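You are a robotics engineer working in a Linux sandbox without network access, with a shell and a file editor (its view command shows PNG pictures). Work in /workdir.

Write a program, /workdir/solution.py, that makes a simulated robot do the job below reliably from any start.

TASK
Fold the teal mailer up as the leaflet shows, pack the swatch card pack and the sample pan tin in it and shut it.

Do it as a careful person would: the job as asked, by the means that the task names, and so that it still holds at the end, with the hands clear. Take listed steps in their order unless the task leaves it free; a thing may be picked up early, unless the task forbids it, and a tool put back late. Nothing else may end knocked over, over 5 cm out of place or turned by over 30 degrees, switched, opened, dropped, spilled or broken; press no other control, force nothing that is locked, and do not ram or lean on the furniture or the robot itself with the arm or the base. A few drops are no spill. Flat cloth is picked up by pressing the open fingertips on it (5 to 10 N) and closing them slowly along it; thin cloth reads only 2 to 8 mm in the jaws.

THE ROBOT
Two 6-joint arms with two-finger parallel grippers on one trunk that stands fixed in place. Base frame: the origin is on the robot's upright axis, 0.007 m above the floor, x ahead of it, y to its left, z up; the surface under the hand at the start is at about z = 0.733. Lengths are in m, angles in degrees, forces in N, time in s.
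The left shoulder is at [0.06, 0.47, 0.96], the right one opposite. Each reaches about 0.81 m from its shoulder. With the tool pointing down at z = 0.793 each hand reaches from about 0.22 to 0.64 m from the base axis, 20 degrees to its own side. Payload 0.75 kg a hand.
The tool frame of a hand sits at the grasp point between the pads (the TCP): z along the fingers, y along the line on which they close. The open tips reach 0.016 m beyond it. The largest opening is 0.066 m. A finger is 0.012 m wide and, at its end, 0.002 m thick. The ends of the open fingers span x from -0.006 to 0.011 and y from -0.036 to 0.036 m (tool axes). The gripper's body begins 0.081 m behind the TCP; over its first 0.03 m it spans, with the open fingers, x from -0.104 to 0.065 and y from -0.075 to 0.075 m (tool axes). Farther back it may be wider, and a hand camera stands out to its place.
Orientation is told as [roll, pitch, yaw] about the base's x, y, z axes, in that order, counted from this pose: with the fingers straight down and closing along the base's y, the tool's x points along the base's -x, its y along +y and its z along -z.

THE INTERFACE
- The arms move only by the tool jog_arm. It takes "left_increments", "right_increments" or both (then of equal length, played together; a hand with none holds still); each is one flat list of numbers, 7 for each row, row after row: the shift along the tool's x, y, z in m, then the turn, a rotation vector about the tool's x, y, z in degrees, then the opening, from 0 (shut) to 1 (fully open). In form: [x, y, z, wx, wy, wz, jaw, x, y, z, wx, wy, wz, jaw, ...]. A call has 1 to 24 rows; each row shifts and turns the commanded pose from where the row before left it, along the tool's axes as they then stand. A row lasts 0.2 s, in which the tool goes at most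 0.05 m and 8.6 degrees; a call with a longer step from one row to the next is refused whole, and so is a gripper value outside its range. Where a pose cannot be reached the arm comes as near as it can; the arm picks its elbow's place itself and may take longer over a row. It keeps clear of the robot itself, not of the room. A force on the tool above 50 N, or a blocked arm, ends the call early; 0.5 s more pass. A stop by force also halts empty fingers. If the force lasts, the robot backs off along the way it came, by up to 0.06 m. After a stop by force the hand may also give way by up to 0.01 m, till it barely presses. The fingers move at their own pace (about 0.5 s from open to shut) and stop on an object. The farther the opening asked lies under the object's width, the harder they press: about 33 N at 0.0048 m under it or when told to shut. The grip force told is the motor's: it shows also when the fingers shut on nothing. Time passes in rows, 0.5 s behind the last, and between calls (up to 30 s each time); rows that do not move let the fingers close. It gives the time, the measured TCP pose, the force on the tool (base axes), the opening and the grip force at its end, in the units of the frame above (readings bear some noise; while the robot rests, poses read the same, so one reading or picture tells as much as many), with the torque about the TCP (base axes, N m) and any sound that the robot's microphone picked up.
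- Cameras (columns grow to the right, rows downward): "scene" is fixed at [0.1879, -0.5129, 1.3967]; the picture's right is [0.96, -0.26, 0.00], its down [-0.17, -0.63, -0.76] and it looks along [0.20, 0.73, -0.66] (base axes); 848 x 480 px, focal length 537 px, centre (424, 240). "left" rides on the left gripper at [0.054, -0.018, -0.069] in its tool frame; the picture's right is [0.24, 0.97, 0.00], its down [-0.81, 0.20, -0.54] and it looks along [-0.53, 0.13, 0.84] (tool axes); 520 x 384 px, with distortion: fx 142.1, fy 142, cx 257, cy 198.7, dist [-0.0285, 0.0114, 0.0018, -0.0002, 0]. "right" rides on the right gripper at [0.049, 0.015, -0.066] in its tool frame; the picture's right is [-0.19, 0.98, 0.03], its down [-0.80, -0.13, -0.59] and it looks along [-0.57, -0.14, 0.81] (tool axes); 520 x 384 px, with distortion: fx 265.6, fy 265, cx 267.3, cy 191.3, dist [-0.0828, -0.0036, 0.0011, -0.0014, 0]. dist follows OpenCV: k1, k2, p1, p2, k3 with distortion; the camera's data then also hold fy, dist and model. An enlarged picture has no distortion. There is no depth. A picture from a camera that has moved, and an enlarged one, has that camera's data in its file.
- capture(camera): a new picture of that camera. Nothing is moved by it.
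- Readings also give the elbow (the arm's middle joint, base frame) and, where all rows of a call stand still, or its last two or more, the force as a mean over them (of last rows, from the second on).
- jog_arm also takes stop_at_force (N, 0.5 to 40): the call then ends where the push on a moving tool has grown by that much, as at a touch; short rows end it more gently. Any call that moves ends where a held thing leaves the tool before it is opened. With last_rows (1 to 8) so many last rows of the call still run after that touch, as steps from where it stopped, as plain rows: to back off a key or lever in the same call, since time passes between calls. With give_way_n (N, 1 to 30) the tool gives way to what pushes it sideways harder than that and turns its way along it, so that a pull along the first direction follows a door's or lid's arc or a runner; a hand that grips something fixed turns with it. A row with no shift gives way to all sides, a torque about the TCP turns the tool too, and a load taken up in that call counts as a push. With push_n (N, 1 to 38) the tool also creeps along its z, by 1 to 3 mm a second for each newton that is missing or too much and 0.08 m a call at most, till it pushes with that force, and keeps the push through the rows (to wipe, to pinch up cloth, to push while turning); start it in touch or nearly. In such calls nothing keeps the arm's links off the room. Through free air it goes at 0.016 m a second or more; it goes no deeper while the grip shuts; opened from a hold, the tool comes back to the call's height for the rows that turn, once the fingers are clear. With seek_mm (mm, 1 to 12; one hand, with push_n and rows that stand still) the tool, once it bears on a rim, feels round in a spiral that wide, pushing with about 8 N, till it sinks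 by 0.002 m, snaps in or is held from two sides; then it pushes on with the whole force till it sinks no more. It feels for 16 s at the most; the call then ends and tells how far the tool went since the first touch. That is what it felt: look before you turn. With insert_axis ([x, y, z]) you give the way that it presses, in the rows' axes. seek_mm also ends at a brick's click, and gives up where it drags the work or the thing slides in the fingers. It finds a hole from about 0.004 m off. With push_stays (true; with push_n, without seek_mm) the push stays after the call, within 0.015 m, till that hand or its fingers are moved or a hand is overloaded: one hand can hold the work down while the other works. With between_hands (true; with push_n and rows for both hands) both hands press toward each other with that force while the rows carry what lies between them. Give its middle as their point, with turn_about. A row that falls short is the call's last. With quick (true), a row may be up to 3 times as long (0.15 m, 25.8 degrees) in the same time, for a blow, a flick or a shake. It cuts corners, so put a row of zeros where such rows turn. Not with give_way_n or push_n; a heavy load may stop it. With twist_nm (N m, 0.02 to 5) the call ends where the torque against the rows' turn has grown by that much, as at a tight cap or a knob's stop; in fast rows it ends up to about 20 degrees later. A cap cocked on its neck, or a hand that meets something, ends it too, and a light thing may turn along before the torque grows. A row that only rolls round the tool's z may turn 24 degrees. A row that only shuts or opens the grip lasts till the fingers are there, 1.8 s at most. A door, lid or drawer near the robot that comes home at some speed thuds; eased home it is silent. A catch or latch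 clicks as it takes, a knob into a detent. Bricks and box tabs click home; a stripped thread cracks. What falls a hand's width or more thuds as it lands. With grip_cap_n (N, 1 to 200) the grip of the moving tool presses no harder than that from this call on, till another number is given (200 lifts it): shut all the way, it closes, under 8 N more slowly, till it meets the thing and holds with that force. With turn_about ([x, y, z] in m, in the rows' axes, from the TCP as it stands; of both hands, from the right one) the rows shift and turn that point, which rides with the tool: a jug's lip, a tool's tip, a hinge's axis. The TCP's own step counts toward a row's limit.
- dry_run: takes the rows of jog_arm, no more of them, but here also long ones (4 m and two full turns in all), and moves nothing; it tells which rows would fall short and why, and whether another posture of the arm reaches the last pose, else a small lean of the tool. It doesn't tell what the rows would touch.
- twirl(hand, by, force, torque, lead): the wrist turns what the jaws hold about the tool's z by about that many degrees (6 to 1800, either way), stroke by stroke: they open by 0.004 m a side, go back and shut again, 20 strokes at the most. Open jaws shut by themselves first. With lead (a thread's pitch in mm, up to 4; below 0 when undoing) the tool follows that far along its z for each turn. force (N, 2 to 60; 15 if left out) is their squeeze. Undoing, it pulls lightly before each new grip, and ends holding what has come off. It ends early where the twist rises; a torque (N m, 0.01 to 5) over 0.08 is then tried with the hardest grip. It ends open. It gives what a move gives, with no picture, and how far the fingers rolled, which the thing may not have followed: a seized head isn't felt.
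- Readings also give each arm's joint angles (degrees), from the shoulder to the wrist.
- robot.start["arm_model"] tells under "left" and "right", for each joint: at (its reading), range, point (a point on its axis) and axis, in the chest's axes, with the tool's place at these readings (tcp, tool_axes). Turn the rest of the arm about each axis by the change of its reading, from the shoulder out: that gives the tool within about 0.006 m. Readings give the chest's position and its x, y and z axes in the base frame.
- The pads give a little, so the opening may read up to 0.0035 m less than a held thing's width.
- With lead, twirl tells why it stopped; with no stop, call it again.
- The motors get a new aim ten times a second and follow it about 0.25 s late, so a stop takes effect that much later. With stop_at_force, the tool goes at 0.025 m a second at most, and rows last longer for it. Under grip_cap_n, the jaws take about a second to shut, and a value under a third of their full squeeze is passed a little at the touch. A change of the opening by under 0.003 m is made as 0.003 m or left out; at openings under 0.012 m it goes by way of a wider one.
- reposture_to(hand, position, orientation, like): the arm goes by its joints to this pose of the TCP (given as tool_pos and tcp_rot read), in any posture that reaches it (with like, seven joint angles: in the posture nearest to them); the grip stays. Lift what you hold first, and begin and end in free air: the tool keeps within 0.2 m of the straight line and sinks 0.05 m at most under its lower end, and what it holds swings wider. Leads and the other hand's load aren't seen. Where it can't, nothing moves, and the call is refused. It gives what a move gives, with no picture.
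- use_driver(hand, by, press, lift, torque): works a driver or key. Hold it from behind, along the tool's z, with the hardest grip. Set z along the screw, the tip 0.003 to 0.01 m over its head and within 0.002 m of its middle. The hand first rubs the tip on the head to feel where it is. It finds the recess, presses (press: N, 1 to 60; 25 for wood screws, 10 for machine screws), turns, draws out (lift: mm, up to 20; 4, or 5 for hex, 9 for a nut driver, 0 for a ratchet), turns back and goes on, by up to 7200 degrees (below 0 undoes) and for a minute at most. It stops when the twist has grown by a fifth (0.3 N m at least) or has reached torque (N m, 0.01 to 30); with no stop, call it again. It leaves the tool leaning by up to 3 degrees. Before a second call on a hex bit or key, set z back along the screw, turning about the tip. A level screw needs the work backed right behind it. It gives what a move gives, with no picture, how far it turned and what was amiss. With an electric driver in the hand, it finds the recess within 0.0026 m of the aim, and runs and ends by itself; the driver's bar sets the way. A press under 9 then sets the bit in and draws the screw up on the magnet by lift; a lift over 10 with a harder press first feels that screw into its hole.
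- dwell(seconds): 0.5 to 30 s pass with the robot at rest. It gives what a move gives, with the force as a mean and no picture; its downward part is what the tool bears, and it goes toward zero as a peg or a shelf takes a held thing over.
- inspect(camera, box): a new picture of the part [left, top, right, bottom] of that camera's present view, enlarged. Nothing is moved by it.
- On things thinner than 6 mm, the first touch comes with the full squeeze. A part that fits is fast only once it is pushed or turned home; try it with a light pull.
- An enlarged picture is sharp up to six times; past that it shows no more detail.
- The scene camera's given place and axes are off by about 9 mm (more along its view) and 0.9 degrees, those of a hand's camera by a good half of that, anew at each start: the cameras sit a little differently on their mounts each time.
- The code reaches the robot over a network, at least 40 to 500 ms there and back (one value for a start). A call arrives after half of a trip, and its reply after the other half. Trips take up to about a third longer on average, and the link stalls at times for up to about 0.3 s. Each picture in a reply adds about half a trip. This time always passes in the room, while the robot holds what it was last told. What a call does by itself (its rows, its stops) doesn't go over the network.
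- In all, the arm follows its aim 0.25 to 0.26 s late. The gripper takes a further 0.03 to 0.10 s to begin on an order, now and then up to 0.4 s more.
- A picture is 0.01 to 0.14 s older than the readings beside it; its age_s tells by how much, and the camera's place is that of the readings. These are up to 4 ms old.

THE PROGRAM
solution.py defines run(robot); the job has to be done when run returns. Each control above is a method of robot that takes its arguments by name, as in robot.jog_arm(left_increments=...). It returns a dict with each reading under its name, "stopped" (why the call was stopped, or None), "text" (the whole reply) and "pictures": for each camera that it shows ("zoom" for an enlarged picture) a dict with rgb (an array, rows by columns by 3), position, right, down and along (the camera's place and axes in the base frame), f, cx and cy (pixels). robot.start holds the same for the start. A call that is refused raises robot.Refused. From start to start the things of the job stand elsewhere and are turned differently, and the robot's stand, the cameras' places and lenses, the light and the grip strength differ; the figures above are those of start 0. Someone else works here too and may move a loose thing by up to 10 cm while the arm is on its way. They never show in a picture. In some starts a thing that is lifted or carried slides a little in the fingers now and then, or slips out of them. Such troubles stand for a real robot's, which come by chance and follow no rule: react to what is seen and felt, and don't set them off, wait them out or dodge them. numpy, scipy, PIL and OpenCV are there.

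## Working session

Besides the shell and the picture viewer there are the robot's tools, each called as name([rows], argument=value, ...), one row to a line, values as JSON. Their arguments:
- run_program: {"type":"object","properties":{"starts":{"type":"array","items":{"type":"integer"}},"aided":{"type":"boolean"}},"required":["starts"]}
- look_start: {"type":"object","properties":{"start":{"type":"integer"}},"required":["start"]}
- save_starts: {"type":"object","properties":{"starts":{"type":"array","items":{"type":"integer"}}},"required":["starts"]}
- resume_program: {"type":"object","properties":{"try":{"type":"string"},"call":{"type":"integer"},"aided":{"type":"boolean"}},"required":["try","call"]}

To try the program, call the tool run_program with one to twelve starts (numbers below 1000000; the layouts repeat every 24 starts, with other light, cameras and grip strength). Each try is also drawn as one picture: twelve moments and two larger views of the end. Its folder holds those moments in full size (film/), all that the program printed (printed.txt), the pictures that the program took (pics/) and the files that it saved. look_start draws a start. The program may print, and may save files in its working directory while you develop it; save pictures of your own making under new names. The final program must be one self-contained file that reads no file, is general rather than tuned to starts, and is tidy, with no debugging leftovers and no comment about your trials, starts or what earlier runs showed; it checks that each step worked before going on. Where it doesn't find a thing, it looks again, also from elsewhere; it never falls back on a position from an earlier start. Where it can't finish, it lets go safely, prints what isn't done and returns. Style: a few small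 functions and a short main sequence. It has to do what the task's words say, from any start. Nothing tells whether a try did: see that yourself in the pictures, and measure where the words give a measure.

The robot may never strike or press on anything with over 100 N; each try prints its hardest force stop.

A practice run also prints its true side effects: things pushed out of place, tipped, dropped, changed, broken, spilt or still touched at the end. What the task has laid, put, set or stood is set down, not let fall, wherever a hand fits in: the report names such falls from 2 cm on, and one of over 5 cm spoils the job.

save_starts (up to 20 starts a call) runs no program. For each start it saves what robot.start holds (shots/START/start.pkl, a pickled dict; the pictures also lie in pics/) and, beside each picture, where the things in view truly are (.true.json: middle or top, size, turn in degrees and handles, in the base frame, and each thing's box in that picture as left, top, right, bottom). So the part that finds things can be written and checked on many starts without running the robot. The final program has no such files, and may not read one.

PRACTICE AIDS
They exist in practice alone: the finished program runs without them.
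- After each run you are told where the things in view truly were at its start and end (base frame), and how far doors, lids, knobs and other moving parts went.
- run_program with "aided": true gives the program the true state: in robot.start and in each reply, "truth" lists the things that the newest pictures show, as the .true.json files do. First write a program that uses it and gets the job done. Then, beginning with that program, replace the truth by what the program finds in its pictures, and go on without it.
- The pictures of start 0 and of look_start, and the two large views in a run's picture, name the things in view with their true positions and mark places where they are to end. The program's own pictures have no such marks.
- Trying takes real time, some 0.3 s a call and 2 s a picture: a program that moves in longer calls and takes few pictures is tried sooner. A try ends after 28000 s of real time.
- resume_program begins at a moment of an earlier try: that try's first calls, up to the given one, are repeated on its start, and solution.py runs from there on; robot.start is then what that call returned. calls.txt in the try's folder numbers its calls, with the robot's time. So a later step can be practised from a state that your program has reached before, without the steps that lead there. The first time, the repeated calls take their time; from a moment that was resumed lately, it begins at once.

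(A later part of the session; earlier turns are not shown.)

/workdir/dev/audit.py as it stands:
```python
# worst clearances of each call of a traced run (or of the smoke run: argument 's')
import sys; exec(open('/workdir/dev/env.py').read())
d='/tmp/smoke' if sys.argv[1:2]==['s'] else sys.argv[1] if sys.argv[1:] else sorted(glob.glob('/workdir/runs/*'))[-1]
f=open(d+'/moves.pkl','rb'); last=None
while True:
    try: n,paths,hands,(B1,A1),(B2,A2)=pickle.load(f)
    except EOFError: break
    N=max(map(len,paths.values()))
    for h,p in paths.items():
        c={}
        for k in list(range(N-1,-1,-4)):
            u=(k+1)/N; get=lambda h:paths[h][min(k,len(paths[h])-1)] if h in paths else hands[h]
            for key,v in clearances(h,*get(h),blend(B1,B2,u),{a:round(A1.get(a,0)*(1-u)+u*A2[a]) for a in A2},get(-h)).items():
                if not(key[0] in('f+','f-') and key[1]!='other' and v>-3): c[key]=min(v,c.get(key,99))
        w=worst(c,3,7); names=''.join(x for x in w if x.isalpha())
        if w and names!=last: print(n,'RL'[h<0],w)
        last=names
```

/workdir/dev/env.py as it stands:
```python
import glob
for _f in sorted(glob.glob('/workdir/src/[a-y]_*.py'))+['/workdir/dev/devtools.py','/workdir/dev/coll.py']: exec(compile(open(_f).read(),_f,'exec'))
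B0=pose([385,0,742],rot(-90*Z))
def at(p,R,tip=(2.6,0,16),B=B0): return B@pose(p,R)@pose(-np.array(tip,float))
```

resume_program(try="034_start23", call=191, aided=true)

```text
start 23: the program ran to its end; ended at 890 s after 68 calls; force stops 0; side effects: post box front is still touched; post box right front ear is still touched; picture: runs/038_start23/film.png
truly, at the start (base frame, m): teal mailer middle [0.37, 0.098, 0.749], turned -97.0 degrees; swatch card pack middle [0.332, -0.267, 0.756], turned 110.0 degrees; teal mailer inside top [0.374, 0.097, 0.751], turned -97.0 degrees; sample pan tin middle [0.589, 0.262, 0.758], turned -125.0 degrees; teal mailer right inner wall middle [0.349, -0.077, 0.749], turned to -0.0 degrees (shut 90.0, open 0.0); teal mailer right wall top middle [0.353, -0.046, 0.749], turned to -0.0 degrees (shut 90.0, open 0.0); teal mailer right outer wall middle [0.357, -0.014, 0.749], turned to -0.0 degrees (shut 90.0, open 0.0); teal mailer right front ear middle [0.279, 0.005, 0.749], turned to -0.0 degrees (shut 90.0, open 0.0); teal mailer right back ear middle [0.436, -0.013, 0.749], turned to 0.0 degrees (shut 90.0, open 0.0); teal mailer right lid wing middle [0.518, -0.013, 0.749], turned to 0.0 degrees (shut 90.0, open 0.0); teal mailer left front ear middle [0.303, 0.209, 0.749], turned to -0.0 degrees (shut 90.0, open 0.0); teal mailer front wall middle [0.29, 0.107, 0.749], turned to -0.0 degrees (shut 90.0, open 0.0); teal mailer back wall middle [0.45, 0.088, 0.749], turned to -0.0 degrees (shut 90.0, open 0.0); teal mailer left outer wall middle [0.383, 0.21, 0.749], turned to -0.0 degrees (shut 90.0, open 0.0); teal mailer left wall top middle [0.387, 0.242, 0.749], turned to -0.0 degrees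 (shut 90.0, open 0.0); teal mailer left inner wall middle [0.391, 0.273, 0.749], turned to -0.0 degrees (shut 90.0, open 0.0)
truly, at the end (base frame, m): teal mailer middle [0.401, 0.015, 0.75], turned -93.0 degrees; swatch card pack middle [0.332, -0.267, 0.756], turned 110.0 degrees; teal mailer inside top [0.405, 0.015, 0.751], turned -93.0 degrees; sample pan tin middle [0.589, 0.262, 0.758], turned -125.0 degrees; teal mailer right front ear middle [0.366, -0.068, 0.778], turned to 76.1 degrees (shut 90.0, open 0.0); teal mailer front wall middle [0.349, 0.018, 0.778], turned to 87.6 degrees (shut 90.0, open 0.0); teal mailer right back ear middle [0.429, -0.069, 0.779], turned to 82.9 degrees (shut 90.0, open 0.0); teal mailer right outer wall middle [0.396, -0.097, 0.75], turned to 0.8 degrees (shut 90.0, open 0.0); teal mailer left wall top middle [0.408, 0.14, 0.793], turned to 53.8 degrees (shut 90.0, open 0.0); teal mailer right wall top middle [0.394, -0.129, 0.75], turned to 0.4 degrees (shut 90.0, open 0.0); teal mailer back wall middle [0.456, 0.013, 0.779], turned to 84.0 degrees (shut 90.0, open 0.0); teal mailer left inner wall middle [0.406, 0.119, 0.815], turned to 41.3 degrees (shut 90.0, open 0.0); teal mailer right lid wing middle [0.46, -0.081, 0.857], turned to 0.0 degrees (shut 90.0, open 0.0); teal mailer left front ear middle [0.375, 0.097, 0.778], turned to 89.3 degrees (shut 90.0, open 0.0); teal mailer lid middle [0.464, 0.012, 0.857], turned to -0.6 degrees (shut 90.0, open 0.0); teal mailer left outer wall middle [0.406, 0.12, 0.769], turned to 43.1 degrees (shut 90.0, open 0.0)
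truly, parts that move: teal mailer right inner wall turns from 90 (shut) to 0 (open) degrees: -0 at the start, -0 to 0.2 on the way, 0.2 at the end; teal mailer right wall top turns from 90 (shut) to 0 (open) degrees: -0 at the start, -0 to 0.4 on the way, 0.4 at the end; teal mailer right outer wall turns from 90 (shut) to 0 (open) degrees: -0 at the start, -0 to 0.9 on the way, 0.8 at the end; teal mailer right front ear turns from 90 (shut) to 0 (open) degrees: -0 at the start, -0 to 81.1 on the way, 76.1 at the end; teal mailer right back ear turns from 90 (shut) to 0 (open) degrees: 0 at the start, 0 to 82.9 on the way, 82.9 at the end; teal mailer right lid wing turns from 90 (shut) to 0 (open) degrees: 0 at the start, 0 to 0 on the way, 0 at the end; teal mailer left front ear turns from 90 (shut) to 0 (open) degrees: -0 at the start, -0 to 107.4 on the way, 89.3 at the end; teal mailer front wall turns from 90 (shut) to 0 (open) degrees: -0 at the start, -0 to 88.4 on the way, 87.6 at the end
CHECKPOINT raised call 222 t 798.9
253  L [-80.   -0.4  24.6] [ 4.4  5.2 16.5] F [-14 -11  19] box [1 1 0] -1 0 Lbe=91 Lfe=92 Linn=70 Lout=90 Ltop=91 Rbe=83 Rfe=77 Rout=1 back=84 front=88 lid=-1
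254  L [-80.   -0.4  24.6] [ 4.4  5.2 16.5] F [-14 -11  19] box [1 1 0] -1 0 Lbe=91 Lfe=92 Linn=72 Lout=90 Ltop=90 Rbe=83 Rfe=76 Rout=1 back=84 front=88 lid=-1
256  L [-80.   -0.4  74.6] [ 2.  -0.3 -0.1] F [-2 -1 -4] box [1 1 1] -1 0 Lbe=85 Lfe=89 Linn=44 Lout=64 Ltop=60 Rbe=83 Rfe=76 Rout=1 back=84 front=88 lid=-1
CHECKPOINT left call 259 t 890.3
```

```bash
cd /workdir && ./lg | grep -E '=' | tail -n +5; python3 dev/audit.py | tail -n +5
```

```text
218 L(-54 0 89) e(-2 0 -3) F(-9 -7 2) w0 box(1 1 1 y-1 t0) Lbe=90 Linn=35 Lout=90 Ltop=17 back=84
220 L(-150 0 65) e(-1 -2 -2) F(2 1 3) w0 box(2 1 1 y-1 t0) Lbe=84 Linn=18 Lout=51 Ltop=7
225 L(-81 0 72) e(-1 1 0) F(-4 -8 2) w0 box(0 0 1 y0 t0) Lbe=90 Lout=90
226 L(-76 0 70) e(-3 2 1) F(-12 -10 7) w0 box(0 0 1 y0 t0) Lbe=92 Lfe=94 Linn=22 Ltop=19
# Lfe=96
228 L(-70 0 67) e(-5 3 2) F(-12 -9 7) w0 box(0 1 1 y-1 t0) Lbe=97 Lfe=107 Ltop=42 Rfe=78
230 L(-68 0 60) e(0 5 5) F(-7 -5 7) w0 box(1 2 1 y-1 t0) Lfe=106 Linn=24 Ltop=69
232 L(-68 0 53) e(1 5 7) F(-5 -3 8) w0 box(1 1 1 y-1 t0) Lbe=94 Lfe=100 Ltop=89
235 L(-68 0 53) e(1 4 6) F(-5 -4 7) w0 box(1 1 0 y-1 t0) Lfe=98 Rfe=77
237 L(-72 0 70) e(0 2 0) F(4 7 -5) w0 box(1 1 1 y-1 t0) Lbe=88 Lfe=90 Linn=20 Lout=82 Ltop=60
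239 L(-100 0 72) e(0 1 0) F(4 7 -4) w0 box(1 1 1 y-1 t0) Lbe=84 Lout=59 Ltop=54
241 L(-127 1 56) e(1 0 0) F(1 3 3) w45 box(1 1 0 y-1 t0) Lout=42 Ltop=61
243 L(-100 1 66) e(-1 0 -2) F(-3 -4 -1) w45 box(1 1 1 y-1 t0) Lout=61 Ltop=58
245 L(-73 1 65) e(-1 1 -1) F(-4 -5 2) w39 box(1 1 1 y-1 t0) Lbe=89 Linn=18 Lout=86 Ltop=53 back=83
247 L(-68 2 50) e(1 2 1) F(-8 -6 3) w39 box(1 1 1 y-1 t0) Linn=24 Lout=90 Ltop=81
249 L(-71 0 37) e(2 4 5) F(-8 -4 5) w30 box(1 1 0 y-1 t0) Lbe=92 Linn=44 Ltop=91
251 L(-80 0 24) e(4 5 17) F(-14 -11 18) w16 box(1 1 0 y-1 t0) Lfe=92 Linn=70
255 L(-80 0 24) e(3 3 5) F(-6 -4 7) w30 box(1 1 0 y-1 t0) Lbe=89 Lfe=89 Linn=68 Ltop=92
256 L(-80 0 74) e(2 0 0) F(-2 -1 -4) w30 box(1 1 1 y-1 t0) Lbe=85 Linn=44 Lout=64 Ltop=60 Rfe=76
257 L(-230 0 74) e(3 -2 1) F(6 5 -3) w30 box(1 1 1 y-1 t0) Linn=41 Lout=43 Ltop=54
222 R f+/Rfe=-7 f+/front=-5
253 L f-/Linn=-5 f+/Lout=-3
259 R f+/Rfe=-8 f+/front=-5
```

```bash
cd /workdir; ls; wc -l src/*.py dev/*.py
```

```text
__pycache__
dev
lg
mk.sh
pics
runs
shots
solution.py
src
start0
view
  100 src/a_geom.py
   75 src/b_model.py
  121 src/c_vision.py
  224 src/d_robot.py
   97 src/e_moves.py
   50 src/f_walls.py
   83 src/g_sides.py
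   11 dev/a1.py
   22 dev/a2.py
   14 dev/a3.py
    7 dev/a4.py
   17 dev/audit.py
   70 dev/cal1.py
   26 dev/cal2.py
   52 dev/coll.py
   91 dev/devtools.py
    4 dev/env.py
   29 dev/geom0.py
   10 dev/last_run.py
  114 dev/lib0.py
    9 dev/mont.py
   30 dev/rect.py
   37 dev/smoke.py
    6 dev/t1.py
   14 dev/t2.py
   14 dev/t3.py
   29 dev/t4.py
   23 dev/t5.py
   20 dev/t6.py
    7 dev/t7.py
    7 dev/tail.py
 1413 total
```

```bash
cd /workdir; cat src/a_geom.py src/b_model.py src/c_vision.py
```

```text
import cv2
import numpy as np
from scipy.optimize import least_squares
from scipy.spatial.transform import Rotation

# ---------------------------------------------------------------- geometry (mm and degrees throughout)

X, Y, Z = np.eye(3)
DOWN = np.diag([-1.0, 1.0, -1.0])
inv, norm = np.linalg.inv, np.linalg.norm


def unit(v):
    return np.asarray(v, float) / max(norm(v), 1e-12)


def cos(deg):
    return np.cos(np.radians(deg))


def sin(deg):
    return np.sin(np.radians(deg))


def atan2(y, x):
    return np.degrees(np.arctan2(y, x))


def wrap(deg, period=360):
    return (deg + period / 2) % period - period / 2


def rot(vector):
    """Rotation matrix of a rotation vector."""
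    return cv2.Rodrigues(np.radians(np.asarray(vector, float)))[0]


def rotvec(R):
    return np.degrees(Rotation.from_matrix(R).as_rotvec())


def pose(p=(0, 0, 0), R=None):
    T = np.eye(4)
    T[:3, 3] = p
    if R is not None:
        T[:3, :3] = R
    return T


def nudge(six):
    """Pose of a shift and a rotation vector."""
    return pose(six[:3], rot(six[3:6]))


def carry(T, points):
    return np.asarray(points, float) @ T[:3, :3].T + T[:3, 3]


def blend(A, B, s):
    return pose(A[:3, 3] + s * (B[:3, 3] - A[:3, 3]), A[:3, :3] @ rot(s * rotvec(A[:3, :3].T @ B[:3, :3])))


# ---------------------------------------------------------------- the arms' kinematics

UPPER_ARM, FOREARM, WRIST_TO_TCP = np.array([59.55, 0, 300]), 300.0, 199.7
FLANGE = np.array([[0, 0, 1.0], [0, 1, 0], [-1, 0, 0]])


def shoulder(side):
    """side is +1 for the right arm and -1 for the left one."""
    return np.array([60.0, -470.0 * side, 960.0])


def forward(side, q):
    R = rot(side * q[0] * Z) @ rot(q[1] * Y)
    elbow = shoulder(side) + R @ UPPER_ARM
    R = R @ rot((q[2] - 90) * Y)
    wrist = elbow + R[:, 0] * FOREARM
    R = R @ rot(side * q[3] * X) @ rot(q[4] * Y) @ rot(side * q[5] * X)
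    return pose(wrist + R[:, 0] * WRIST_TO_TCP, R @ FLANGE)


def inverse(side, T):
    d = T[:3, 3] - T[:3, 2] * WRIST_TO_TCP - shoulder(side)
    upper = norm(UPPER_ARM)
    span = min(norm(d), upper + FOREARM - 1e-3)
    at_shoulder, at_wrist = (np.degrees(np.arccos((a * a + span * span - b * b) / (2 * a * span)))
                             for a, b in ((upper, FOREARM), (FOREARM, upper)))
    heading, rise = atan2(d[1], d[0]), atan2(d[2], norm(d[:2]))
    lean, dip = 90 - rise - at_shoulder - atan2(UPPER_ARM[0], UPPER_ARM[2]), at_wrist - rise
    R = (rot(heading * Z) @ rot(dip * Y)).T @ T[:3, :3] @ FLANGE.T
    return np.array([side * heading, lean, dip + 90 - lean, side * atan2(R[1, 0], -R[2, 0]),
                     atan2(norm(R[1:, 0]), R[0, 0]), side * atan2(R[0, 1], R[0, 2])])


def read_pose(reply, name):
    R = Rotation.from_euler("xyz", reply[name + "_tcp_rot"], degrees=True).as_matrix()
    return pose(1000 * np.array(reply[name + "_tool_pos"]), R @ DOWN)


# ---------------------------------------------------------------- the mailer: x to its right, y to its lid, z up

CARD = 3.0


def build_panels():
    """name -> (parent, a point of the crease, the way out from it, outline), all on the flat blank."""
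    def both(half):
        return half + [(-x, y) for x, y in half[::-1]]

    ear = [(80, 54.8), (124, 54.8), (127, 58), (127, 92), (102, 106.5), (80, 107.8)]
    wing = [(72, 113), (80, 114), (90, 118.5), (100, 127), (110, 138.5), (120.5, 153.5), (120.5, 185.5), (72, 202.7)]
    tuck = [(67.3, 209.3), (67.3, 242), (65.8, 249.7), (61.4, 256.1), (55, 260.5), (47.3, 262)]
    panels = {
        "base": (None, (0, 0), (0, 0), both([(83.3, -51.5), (83.3, 51.5)])),
        "front": ("base", (0, -51.5), (0, -1), both([(4, -99), (9, -103), (11, -109.3), (80, -109.3), (80, -51.5)])),
        "back": ("base", (0, 51.5), (0, 1), both([(80, 51.5), (80, 109.4)])),
        "lid": ("back", (0, 109.4), (0, 1), both([(72, 109.4), (72, 209.3)])),
        "tuck": ("lid", (0, 209.3), (0, 1), both(tuck)),
    }
    for s in (1, -1):
        for name, parent, x, outline in (
                ("front ear", "front", 80, [(x, -y) for x, y in ear[::-1]]),
                ("back ear", "back", 80, ear),
                ("wing", "lid", 72, wing),
                ("outer", "base", 83.3, [(83.3, -52.8), (141.3, -52.8), (141.3, 52.8), (83.3, 52.8)]),
                ("top", ("outer", s), 141.3, [(141.3, -48.7), (148.1, -48.5), (148.1, 48.5), (141.3, 48.7)]),
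                ("inner", ("top", s), 148.1, [(148.1, -48.5), (203, -45.7), (203, 45.7), (148.1, 48.5)])):
            panels[name, s] = (parent, (s * x, 0), (s, 0), [(s * u, v) for u, v in outline[::s]])
    return {name: (parent, np.array([*at, CARD / 2]), np.array([*out, 0.0]), np.array(outline, float))
            for name, (parent, at, out, outline) in panels.items()}


PANELS = build_panels()


def panel_poses(angles):
    """Where each panel of the flat blank is carried to in the mailer's frame, for these crease angles."""
    poses = {}
    for name, (parent, at, out, _) in PANELS.items():
        R = rot(angles.get(name, 0) * np.array([out[1], -out[0], 0]))
        poses[name] = poses[parent] @ pose(at - R @ at, R) if parent else np.eye(4)
    return poses


def inside(outline, points):
    x, y = points[..., :1], points[..., 1:2]
    (x0, y0), (x1, y1) = outline.T, np.roll(outline, -1, 0).T
    return (((y0 > y) != (y1 > y)) & (x < x0 + (y - y0) * (x1 - x0) / (y1 - y0 + 1e-12))).sum(-1) % 2 == 1


def on_blank(points):
    return np.any([inside(outline, points) for *_, outline in PANELS.values()], 0)


def rim_samples(outline, pitch):
    """Points along an anticlockwise outline, with their outward normals."""
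    points, normals = [], []
    for a, b in zip(outline, np.roll(outline, -1, 0)):
        count = int(norm(b - a) / pitch)
        for k in range(count):
            points.append([*(a + (b - a) * (k + 0.5) / count), 0])
            normals.append(unit([b[1] - a[1], a[0] - b[0], 0]))
    return np.array(points), np.array(normals)


def blank_rim():
    points, normals = map(np.vstack, zip(*(rim_samples(outline, 5) for *_, outline in PANELS.values())))
    free = ~on_blank(points + 6 * normals) & ~((abs(points[:, 0]) > 200) & (abs(points[:, 1]) < 14))
    return points[free] + CARD * Z, normals[free]


RIM, RIM_NORMALS = blank_rim()


# ---------------------------------------------------------------- pictures

class View:
    """A picture with its lens model and the camera's pose."""

    def __init__(self, picture):
        self.lens = picture
        u, _, v = np.linalg.svd(np.c_[picture["right"], picture["down"], picture["along"]])
        self.told = self.pose = pose(1000 * np.array(picture["position"]), u @ v)
        self.rgb = cv2.GaussianBlur(picture["rgb"].astype(np.float32), (0, 0), 0.8)
        red, cyan = self.rgb[..., 0], self.rgb[..., 1:].mean(2)
        self.teal = (cyan - red) / (cyan + 15) > 0.2
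        self.dark = (self.rgb.max(2) < 70) & ~self.teal
        self.size = np.array(self.teal.shape[::-1])

    def pixels(self, local):
        """Pixels of points in the camera's frame, and which of them are in the picture."""
        xy = local[:, :2] / np.maximum(local[:, 2:], 1)
        seen = local[:, 2] > 10
        if "dist" in self.lens:
            k1, k2, p1, p2, _ = self.lens["dist"]
            x, y = np.clip(xy, -3, 3).T
            r2 = x * x + y * y
            seen &= (r2 < 4) & (1 + 3 * k1 * r2 + 5 * k2 * r2 ** 2 > 0.35)
            gain = 1 + k1 * r2 + k2 * r2 ** 2
            xy = np.c_[x * gain + 2 * p1 * x * y + p2 * (r2 + 2 * x * x),
                       y * gain + 2 * p2 * x * y + p1 * (r2 + 2 * y * y)]
        uv = xy * [self.lens["f"], self.lens.get("fy", self.lens["f"])] + [self.lens["cx"] - 0.5, self.lens["cy"] - 0.5]
        return uv, seen & (uv > 3).all(1) & (uv < self.size - 4).all(1)

    def project(self, points):
        return self.pixels(carry(inv(self.pose), points))

    def sample(self, image, uv, seen):
        """The image's values at these pixels, and zero where they aren't seen."""
        u, v = np.where(seen[:, None], uv + 0.5, 0).astype(int).T
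        return (image[v, u].T * seen).T

    def evidence(self):
        """+1 on teal card, -1 on anything else, 0 where the robot may be in the way."""
        return np.where(self.teal, 1.0, np.where(self.dark, 0.0, -1.0))

    def profiles(self, local, tangents, normals, reach):
        """Colours across model edges (camera frame): pixels, image normals, offsets, colours, which are seen."""
        uv, seen = self.pixels(local)
        along = self.pixels(local + tangents)[0] - uv
        across = np.c_[along[:, 1], -along[:, 0]] / (norm(along, axis=1, keepdims=True) + 1e-9)
        across *= np.sign(((self.pixels(local + normals)[0] - uv) * across).sum(1))[:, None]
        offsets = np.arange(-reach, reach + 0.1, 0.5)
        grid = np.clip(uv[:, None] + across[:, None] * offsets[:, None], -10, 2000).astype(np.float32)
        colours = cv2.remap(self.rgb, grid[..., 0], grid[..., 1], cv2.INTER_LINEAR, borderMode=cv2.BORDER_REPLICATE)
        return uv, across, offsets, colours, seen


def plane_grid(xs, ys, z):
    x, y = np.meshgrid(xs, ys, indexing="ij")
    return np.stack([x, y, np.full(x.shape, z)], -1).astype(float)


def search_blank(views, table):
    """Rough pose of the flat blank and how well it matches (0 to 1), by sliding its shape over the table."""
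    cell = 8
    grid = plane_grid(np.arange(-150, 1000, cell), np.arange(-850, 850, cell), table)
    votes = sum(v.sample(v.evidence(), *v.project(grid.reshape(-1, 3))) for v in views)
    votes = np.clip(votes, -1, 1).reshape(grid.shape[:2]).astype(np.float32)
    patch = plane_grid(*[np.arange(-36, 37) * cell] * 2, 0)
    shape = on_blank(patch).astype(np.float32)
    shape = (2 * shape - cv2.dilate(shape, np.ones((5, 5))))
    best = (-1, None)
    for yaw in range(0, 360, 3):
        turned = cv2.warpAffine(shape, cv2.getRotationMatrix2D((36, 36), yaw, 1), shape.shape)
        _, score, _, (j, i) = cv2.minMaxLoc(cv2.matchTemplate(votes, turned, cv2.TM_CCORR))
        if score > best[0]:
            best = score, pose(grid[i + 36, j + 36], rot(yaw * Z))
    return best[1], best[0] / abs(shape).sum()


def match_rim(view, blank, reach):
    """Finds the flat blank's rim (blank: its pose in the camera's frame) within reach pixels of where it should be."""
    turn = blank[:3, :3].T
    uv, across, offsets, colours, found = view.profiles(
        carry(blank, RIM), np.cross(Z, RIM_NORMALS) @ turn, RIM_NORMALS @ turn, reach + 5)
    around = (cv2.dilate(view.teal.astype(np.uint8), np.ones((21, 21))) > 0) & ~view.teal & ~view.dark
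    teal, table = np.median(view.rgb[view.teal][::7], 0), unit(np.median(view.rgb[around][::3], 0))
    axis = teal - table * (teal @ table)
    level = colours @ axis / (axis @ teal)
    drop = level[:, :-2] - level[:, 2:]
    rows, k = np.arange(len(RIM)), 8 + drop[:, 8:-8].argmax(1)
    window = np.arange(-5, 6)
    weight = np.maximum(drop[rows[:, None], k[:, None] + window] - 0.3 * drop[rows, k][:, None], 0)
    shift = offsets[k + 1] + 0.5 * (weight @ window) / (weight.sum(1) + 1e-9)
    found &= (level[rows, k - 7] > 0.4) & (level[rows, k + 9] < 0.25) & (colours[rows, k + 9].max(1) > 80)
    return found, (uv + across * shift[:, None])[found], across[found]


def fit_blank(view, blank, slack):
    """Pose of the flat blank in the camera's frame with its covariance, from a guess up to slack degrees off."""
    if view.teal.sum() < 1500:
        return None
    guess = inv(view.pose) @ blank
    probes = carry(guess, np.vstack([RIM[::2] + d * RIM_NORMALS[::2] for d in (-18, -6, 6, 18)]))
    expected, evidence = np.where(on_blank(carry(inv(guess), probes)), 1, -1), view.evidence()

    def agreement(turn):
        uv, seen = view.pixels(probes @ turn.T)
        return (view.sample(evidence, uv, seen) * expected - 0.5 * seen).sum()

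    steps = np.arange(-slack, slack + 0.1, max(1.0, slack / 7))
    fit = pose(R=max((rot([a, b, 0]) for a in steps for b in steps), key=agreement)) @ guess
    for reach in (12, 8, 4, 2):
        found, uv, across = match_rim(view, fit, reach)
        if found.sum() < 70:
            return None
        result = least_squares(lambda v: ((view.pixels(carry(nudge(v) @ fit, RIM[found]))[0] - uv) * across).sum(1),
                               np.zeros(6), loss="cauchy", f_scale=reach / 4, max_nfev=12)
        fit = nudge(result.x) @ fit
    if np.median(abs(result.fun)) > 0.45:
        return None
    return fit, inv(result.jac.T @ result.jac + 1e-6 * np.eye(6))
```

```bash
cd /workdir; cat src/d_robot.py src/e_moves.py
```

```text
# ---------------------------------------------------------------- moving the arms

OPEN = 66.0
ERROR_SPREAD = np.array([1.5, 1, 1, 3, 2, 3, 2, 2, 2, 0.4, 0.4, 0.4, 5, 5, 5, 1, 1, 1])


def lead(q, way):
    """How far the soft joints must be commanded beyond q against their weight and friction."""
    fore = FOREARM * sin(q[1] + q[2]) + 70 * sin(q[1] + q[2] + q[4])
    reach = fore + UPPER_ARM[0] * cos(q[1]) + UPPER_ARM[2] * sin(q[1])
    friction = np.array([0.15, 0.57 + 0.00124 * reach, 0.47, 0.14, 0.23, 0.14])
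    return friction * way - [0, 0.0027 * reach - 0.62, 0.0008 * fore, 0, 0.2, 0]


class Trouble(Exception):
    """A step can't be done."""


class Arm:
    """One arm: what it was told, where it should be, and how its readings differ from the truth."""

    def __init__(self, name, side, start):
        self.name, self.side = name, side
        self.error = np.zeros(18)  # joint offsets, the foot's pose, the camera's pose
        self.way = np.zeros(6)  # which way each joint last turned
        self.bias = np.zeros(6)
        self.jaw = 1000 * start[name + "_gripper_width"]
        self.read(start)
        self.aim = self.reading
        self.command = pose(self.reading[:3, 3] + 3.5 * Z, DOWN)  # the arm has sagged from its first command

    def read(self, reply):
        self.reading = read_pose(reply, self.name)
        self.force = np.array(reply.get(self.name + "_mean force", reply[self.name + "_force"]))
        self.width = 1000 * reply[self.name + "_gripper_width"]

    def foot(self, error):
        return pose(shoulder(self.side)) @ nudge(error[6:12]) @ pose(-shoulder(self.side))

    def true_pose(self, reading, error):
        return self.foot(error) @ forward(self.side, inverse(self.side, reading) + error[:6])

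    def camera_pose(self, view, error):
        return self.true_pose(view.reading, error) @ inv(view.reading) @ view.told @ nudge(error[12:])

    def now(self):
        return self.true_pose(self.reading, self.error)

    def joints(self, T):
        return inverse(self.side, inv(self.foot(self.error)) @ T) - self.error[:6]

    def row(self, T, jaw):
        """The row that takes the tool to the true pose T, leading each joint by its friction."""
        q = self.joints(T)
        self.way = np.clip(self.way + (q - self.joints(self.aim)) / 0.1, -1, 1)
        self.bias = self.bias * np.exp(-max(norm((T - self.aim)[:3, 3]) - 3, 0) / 40)
        command = forward(self.side, q + lead(q, self.way) + self.bias)
        step = inv(self.command) @ command
        self.command, self.aim, self.jaw = command, T, jaw
        return [float(v) for v in (*step[:3, 3] / 1000, *rotvec(step[:3, :3]), np.clip(jaw / OPEN, 0, 1))]

    def restart(self):
        self.command, self.aim, self.way, self.bias = self.reading, self.now(), np.zeros(6), np.zeros(6)


class Rig:
    """Both arms and the cameras."""

    def __init__(self, robot):
        self.robot = robot
        self.arms = {1: Arm("right", 1, robot.start), -1: Arm("left", -1, robot.start)}
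        self.scene_error = np.zeros(6)

    def play(self, paths, **options):
        """Runs side -> [(pose, jaw), ...], one entry a row."""
        count = max(map(len, paths.values()))
        for first in range(0, count, 24):
            rows = {self.arms[s].name + "_increments":
                    [v for k in range(first, min(count, first + 24)) for v in self.arms[s].row(*path[min(k, len(path) - 1)])]
                    for s, path in paths.items()}
            self.reply = self.robot.jog_arm(**rows, **options)
            for arm in self.arms.values():
                arm.read(self.reply)
            if self.reply["stopped"] or "out of reach" in self.reply["text"]:
                for s in paths:
                    self.arms[s].restart()
                raise Trouble(self.reply["stopped"] or "a pose was out of reach")

    def move(self, goals, jaws=None, step=18.0, turn=5.0, **options):
        """Takes hands through side -> pose or list of poses, in step with each other."""
        jaws = jaws or {}
        goals = {**{s: self.arms[s].aim for s in jaws}, **goals}
        routes = {s: [self.arms[s].aim, *np.reshape(g, (-1, 4, 4))] for s, g in goals.items()}
        paths = {s: [] for s in routes}
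        for k in range(1, max(map(len, routes.values()))):
            legs = {s: (r[min(k - 1, len(r) - 1)], r[min(k, len(r) - 1)]) for s, r in routes.items()}
            count = 1 + int(max(max(norm((B - A)[:3, 3]) / step, norm(rotvec(A[:3, :3].T @ B[:3, :3])) / turn)
                                for A, B in legs.values()))
            for s, (A, B) in legs.items():
                paths[s] += [(blend(A, B, (i + 1) / count), jaws.get(s, self.arms[s].jaw)) for i in range(count)]
        return self.play(paths, **options)

    def travel(self, side, via, goal, jaw):
        """Takes a hand through free air by its joints, so that it can turn far without meeting their ends.

        It does most of its rolling at the pose via."""
        arm = self.arms[side]
        first, middle, last = (arm.joints(T) for T in (arm.aim, via, goal))
        rolls = [np.clip(q[5] + (q[3] - middle[3]) * cos((q[4] + middle[4]) / 2), -165, 165) for q in (first, last)]
        stops = [first, np.r_[middle[:5], rolls[0]], np.r_[middle[:5], rolls[1]], last]
        steps = np.vstack([np.linspace(a, b, 2 + int(abs(b - a).max() / 4))[1:] for a, b in zip(stops, stops[1:])])
        return self.move({side: [arm.true_pose(forward(side, q), arm.error) for q in steps]}, {side: jaw}, turn=6.5)

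    def settle(self, side, goal, within=1.3):
        """Goes to a pose in free air, and comes at it anew while the soft joints fall short of it."""
        arm = self.arms[side]
        self.move({side: [goal] * 2})
        for gain in (1, 0.7, 0.5, 0.5):
            if norm((arm.now() - goal)[:3, 3]) < within:
                break
            arm.bias = arm.bias + gain * (arm.joints(goal) - arm.joints(arm.now()))
            short = arm.true_pose(forward(side, arm.joints(goal) - np.copysign(0.25, arm.way)), arm.error)
            self.move({side: [short, short, blend(short, goal, 0.5), goal, goal]})

    def touch(self, side, goal, depth=0.0):
        """Lowers the hand to goal and on till it sinks no more; leaves it aimed depth mm under that touch."""
        arm = self.arms[side]
        self.move({side: goal}, step=4)
        for _ in range(8):
            before = arm.now()[2, 3]
            self.move({side: pose(-2 * Z) @ arm.aim})
            if before - arm.now()[2, 3] < 0.4 and (arm.now() - arm.aim)[2, 3] > 3 and arm.force[2] > 6:
                break
        else:
            raise Trouble("the hand met nothing where it should have touched down")
        touched = arm.now()
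        self.move({side: pose((touched[2, 3] - depth - arm.aim[2, 3]) * Z) @ arm.aim})
        return touched

    def look(self, side):
        arm = self.arms[side]
        view = View(self.robot.capture(camera=arm.name)["pictures"][arm.name])
        view.side, view.reading = side, arm.reading
        view.pose = arm.camera_pose(view, arm.error)
        return view

    def look_from_scene(self, point, size):
        """An enlarged picture of the scene camera that shows size mm around a point."""
        lens, point = self.scene.lens, np.array([point], float)
        half = 0.5 * size * lens["f"] / carry(inv(self.scene.pose), point)[0, 2] * self.scene.size / self.scene.size[1]
        half = np.minimum(half, self.scene.size / 2)
        middle = np.clip(self.scene.project(point)[0][0], half, self.scene.size - half)
        box = [int(v) for v in (*(middle - half), *(middle + half))]
        view = View(self.robot.inspect(camera="scene", box=box)["pictures"]["zoom"])
        view.side, view.pose = 0, view.told @ nudge(self.scene_error)
        return view

    def calibrate(self, sightings, blank):
        """Fits the errors of arms and cameras to [(view, pose of the blank in it, covariance)]; gives the blank's pose."""
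        floor = np.diag([0.4, 0.4, 0.4, 0.1, 0.1, 0.1]) ** 2
        weights = [np.linalg.cholesky(inv(cov + floor * abs(view.side))).T for view, _, cov in sightings]
        spread = np.r_[100, 100, 15, 20, 9, 9, 15, 0.9, 0.9, 0.9, ERROR_SPREAD, ERROR_SPREAD]

        def unpack(v):
            return blank @ nudge([*v[:3], 0, 0, v[3]]), v[4:10], {1: v[10:28], -1: v[28:]}

        def misfit(v):
            placed, scene_error, errors = unpack(v)
            parts = [v / spread]
            for (view, seen, _), weight in zip(sightings, weights):
                s = view.side
                camera = self.arms[s].camera_pose(view, errors[s]) if s else view.told @ nudge(scene_error)
                off = seen @ inv(placed) @ camera
                parts.append(weight @ np.r_[off[:3, 3], rotvec(off[:3, :3])])
            return np.concatenate(parts)

        first = np.r_[np.zeros(4), self.scene_error, self.arms[1].error, self.arms[-1].error]
        result = least_squares(misfit, first, x_scale=spread, loss="soft_l1", f_scale=3, max_nfev=15)
        placed, self.scene_error, errors = unpack(result.x)
        self.scene.pose = self.scene.told @ nudge(self.scene_error)
        for s, arm in self.arms.items():
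            q = arm.joints(arm.aim)
            arm.error = errors[s]
            arm.aim = arm.true_pose(forward(s, q), arm.error)
        return placed


def tool(z, y):
    """Orientation with the fingers along z, closing along y as nearly as may be."""
    x = unit(np.cross(y, z))
    return np.c_[x, np.cross(unit(z), x), unit(z)]


def parked(side):
    return pose([300, -400 * side, 1010], DOWN)


def survey(rig):
    """Finds the flat blank and calibrates both arms on it."""
    views = {name: View(picture) for name, picture in rig.robot.start["pictures"].items()}
    rig.scene = views["scene"]
    blank, _ = search_blank(views.values(), 742)
    sightings = []
    for s in (1, -1):
        rig.move({-s: parked(-s)})
        middle = carry(blank, [0, 40, 0])
        spot = np.array([np.clip(middle[0], 340, 420), -s * max(-s * middle[1], -30), middle[2]])
        for dx, dy, height, roll, pitch, yaw in ((0, 60, 190, 0, 0, 0), (30, 40, 120, 40, 0, 0), (0, 0, 100, 15, -25, 40),
                                                 (-30, 0, 90, 35, 0, 90), (40, 80, 110, -10, 15, 130), (50, 20, 100, 10, 20, 50)):
            R = rot(s * roll * X) @ rot(pitch * Y) @ rot(s * yaw * Z) @ DOWN
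            rig.move({s: [pose(spot + [dx, -s * dy, 0] - height * R[:, 2], R)] * 3})
            view = rig.look(s)
            fit = fit_blank(view, blank, 10)
            if fit:
                sightings.append((view, *fit))
        rig.move({s: parked(s)})
        blank = rig.calibrate(sightings, blank)
    view = rig.look_from_scene(carry(blank, [0, 60, 0]), 450)
    fit = fit_blank(view, blank, 3)
    if fit:
        sightings.append((view, *fit))
    return rig.calibrate(sightings, blank)


# ---------------------------------------------------------------- hand poses at the mailer

MIRROR = np.diag([-1.0, 1, 1, 1])


def lean(tilt, azimuth=0, roll=0):
    """A right hand that leans from upright toward an azimuth of the mailer; at roll 0 it closes along its lean."""
    return rot(azimuth * Z) @ rot(tilt * Y) @ rot(roll * Z) @ tool(-Z, -X)


def tip(point, R, finger=0.0):
    """Tool pose that puts the fingertip which lies at this y of the tool on a point."""
    return pose(point, R) @ pose([-2.6, -finger, -16])


def sweep(first, last, step=8):
    return np.linspace(first, last, 2 + int(abs(last - first) / step))


ASIDE = tip([240, -10, 110], lean(10))


class Job:
    """The robot and what is known of the mailer. Poses are given for the right hand and mirrored for the left."""

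    def __init__(self, rig, frame):
        self.rig, self.frame = rig, frame
        self.angles = {name: 0.0 for name in PANELS}

    def world(self, s, poses):
        poses = np.reshape(poses, (-1, 4, 4))
        return self.frame @ (poses if s > 0 else MIRROR @ poses @ np.diag([1, -1, 1, 1]))

    def local(self, s, T):
        T = inv(self.frame) @ T
        return T if s > 0 else MIRROR @ T @ np.diag([1, -1, 1, 1])

    def go(self, s, poses, jaw=None, **options):
        return self.rig.move({s: self.world(s, poses)}, None if jaw is None else {s: jaw}, **options)

    def follow(self, s, keys, step):
        """Goes through (pose, jaw) pairs, opening or closing the jaws along the way."""
        arm = self.rig.arms[s]
        route, path = [(arm.aim, arm.jaw)] + [(self.world(s, T)[0], jaw) for T, jaw in keys], []
        for (A, a), (B, b) in zip(route, route[1:]):
            count = 1 + int(max(norm((B - A)[:3, 3]), abs(b - a), 1.5 * norm(rotvec(A[:3, :3].T @ B[:3, :3]))) / step)
            path += [(blend(A, B, u), a + u * (b - a)) for u in np.arange(1, count + 1) / count]
        self.rig.play({s: path})

    def travel(self, s, T, jaw):
        """Goes to a pose in free air, round by the hand's own side."""
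        step = inv(self.hand(s)) @ T
        if norm(step[:3, 3]) < 60 and norm(rotvec(step[:3, :3])) < 20:
            return self.go(s, T, jaw)
        self.rig.travel(s, *self.world(s, [ASIDE, T]), jaw)

    def settle(self, s, T):
        self.rig.settle(s, self.world(s, T)[0])

    def hand(self, s):
        return self.local(s, self.rig.arms[s].now())

    def shift(self, s, *offsets, **options):
        """Moves the hand through offsets from where it is aimed."""
        here = self.local(s, self.rig.arms[s].aim)
        return self.go(s, [pose(offset) @ here for offset in offsets], **options)

    def grip(self, s, jaw, **options):
        self.rig.move({s: [self.rig.arms[s].aim] * 3}, {s: jaw}, **options)
        return self.rig.arms[s].width

    def press(self, s, T, depth, jaw=0, above=50):
        """Comes down on a pose and presses depth mm beyond the touch. Gives how far above the pose it touched."""
        self.travel(s, pose(above * Z) @ T, jaw)
        self.settle(s, pose(7 * Z) @ T)
        return (self.local(s, self.rig.touch(s, self.world(s, T)[0], depth)) - T)[2, 3]

    def wait(self, seconds):
        self.rig.robot.dwell(seconds=seconds)


def lift_edge(job, s, crease, length, angle=45):
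    """Presses a fingertip against the cut edge of a flat side flap and carries the edge up round its crease."""
    def at(turn, radius, dz=0.0):
        return tip(np.array([*crease, CARD / 2 + dz]) + radius * (cos(turn) * X + sin(turn) * Z), lean(15), -OPEN / 2)

    for attempt in range(5):
        floor = job.press(s, at(0, length + 3 + attempt % 3), 2, OPEN)
        job.go(s, at(0, length - 9, floor - 2), step=2)
        job.go(s, at(0, length - 9, floor + 3), step=0.3)
        job.go(s, [at(turn, length - 8) for turn in sweep(10, angle)], step=3)
        if norm((job.hand(s) - at(0, 0))[[0, 2], 3]) > length - 3:
            job.wait(10)
            return job.go(s, at(angle - 10, length + 15), step=4)
    raise Trouble("a flap won't come up off the table")
```

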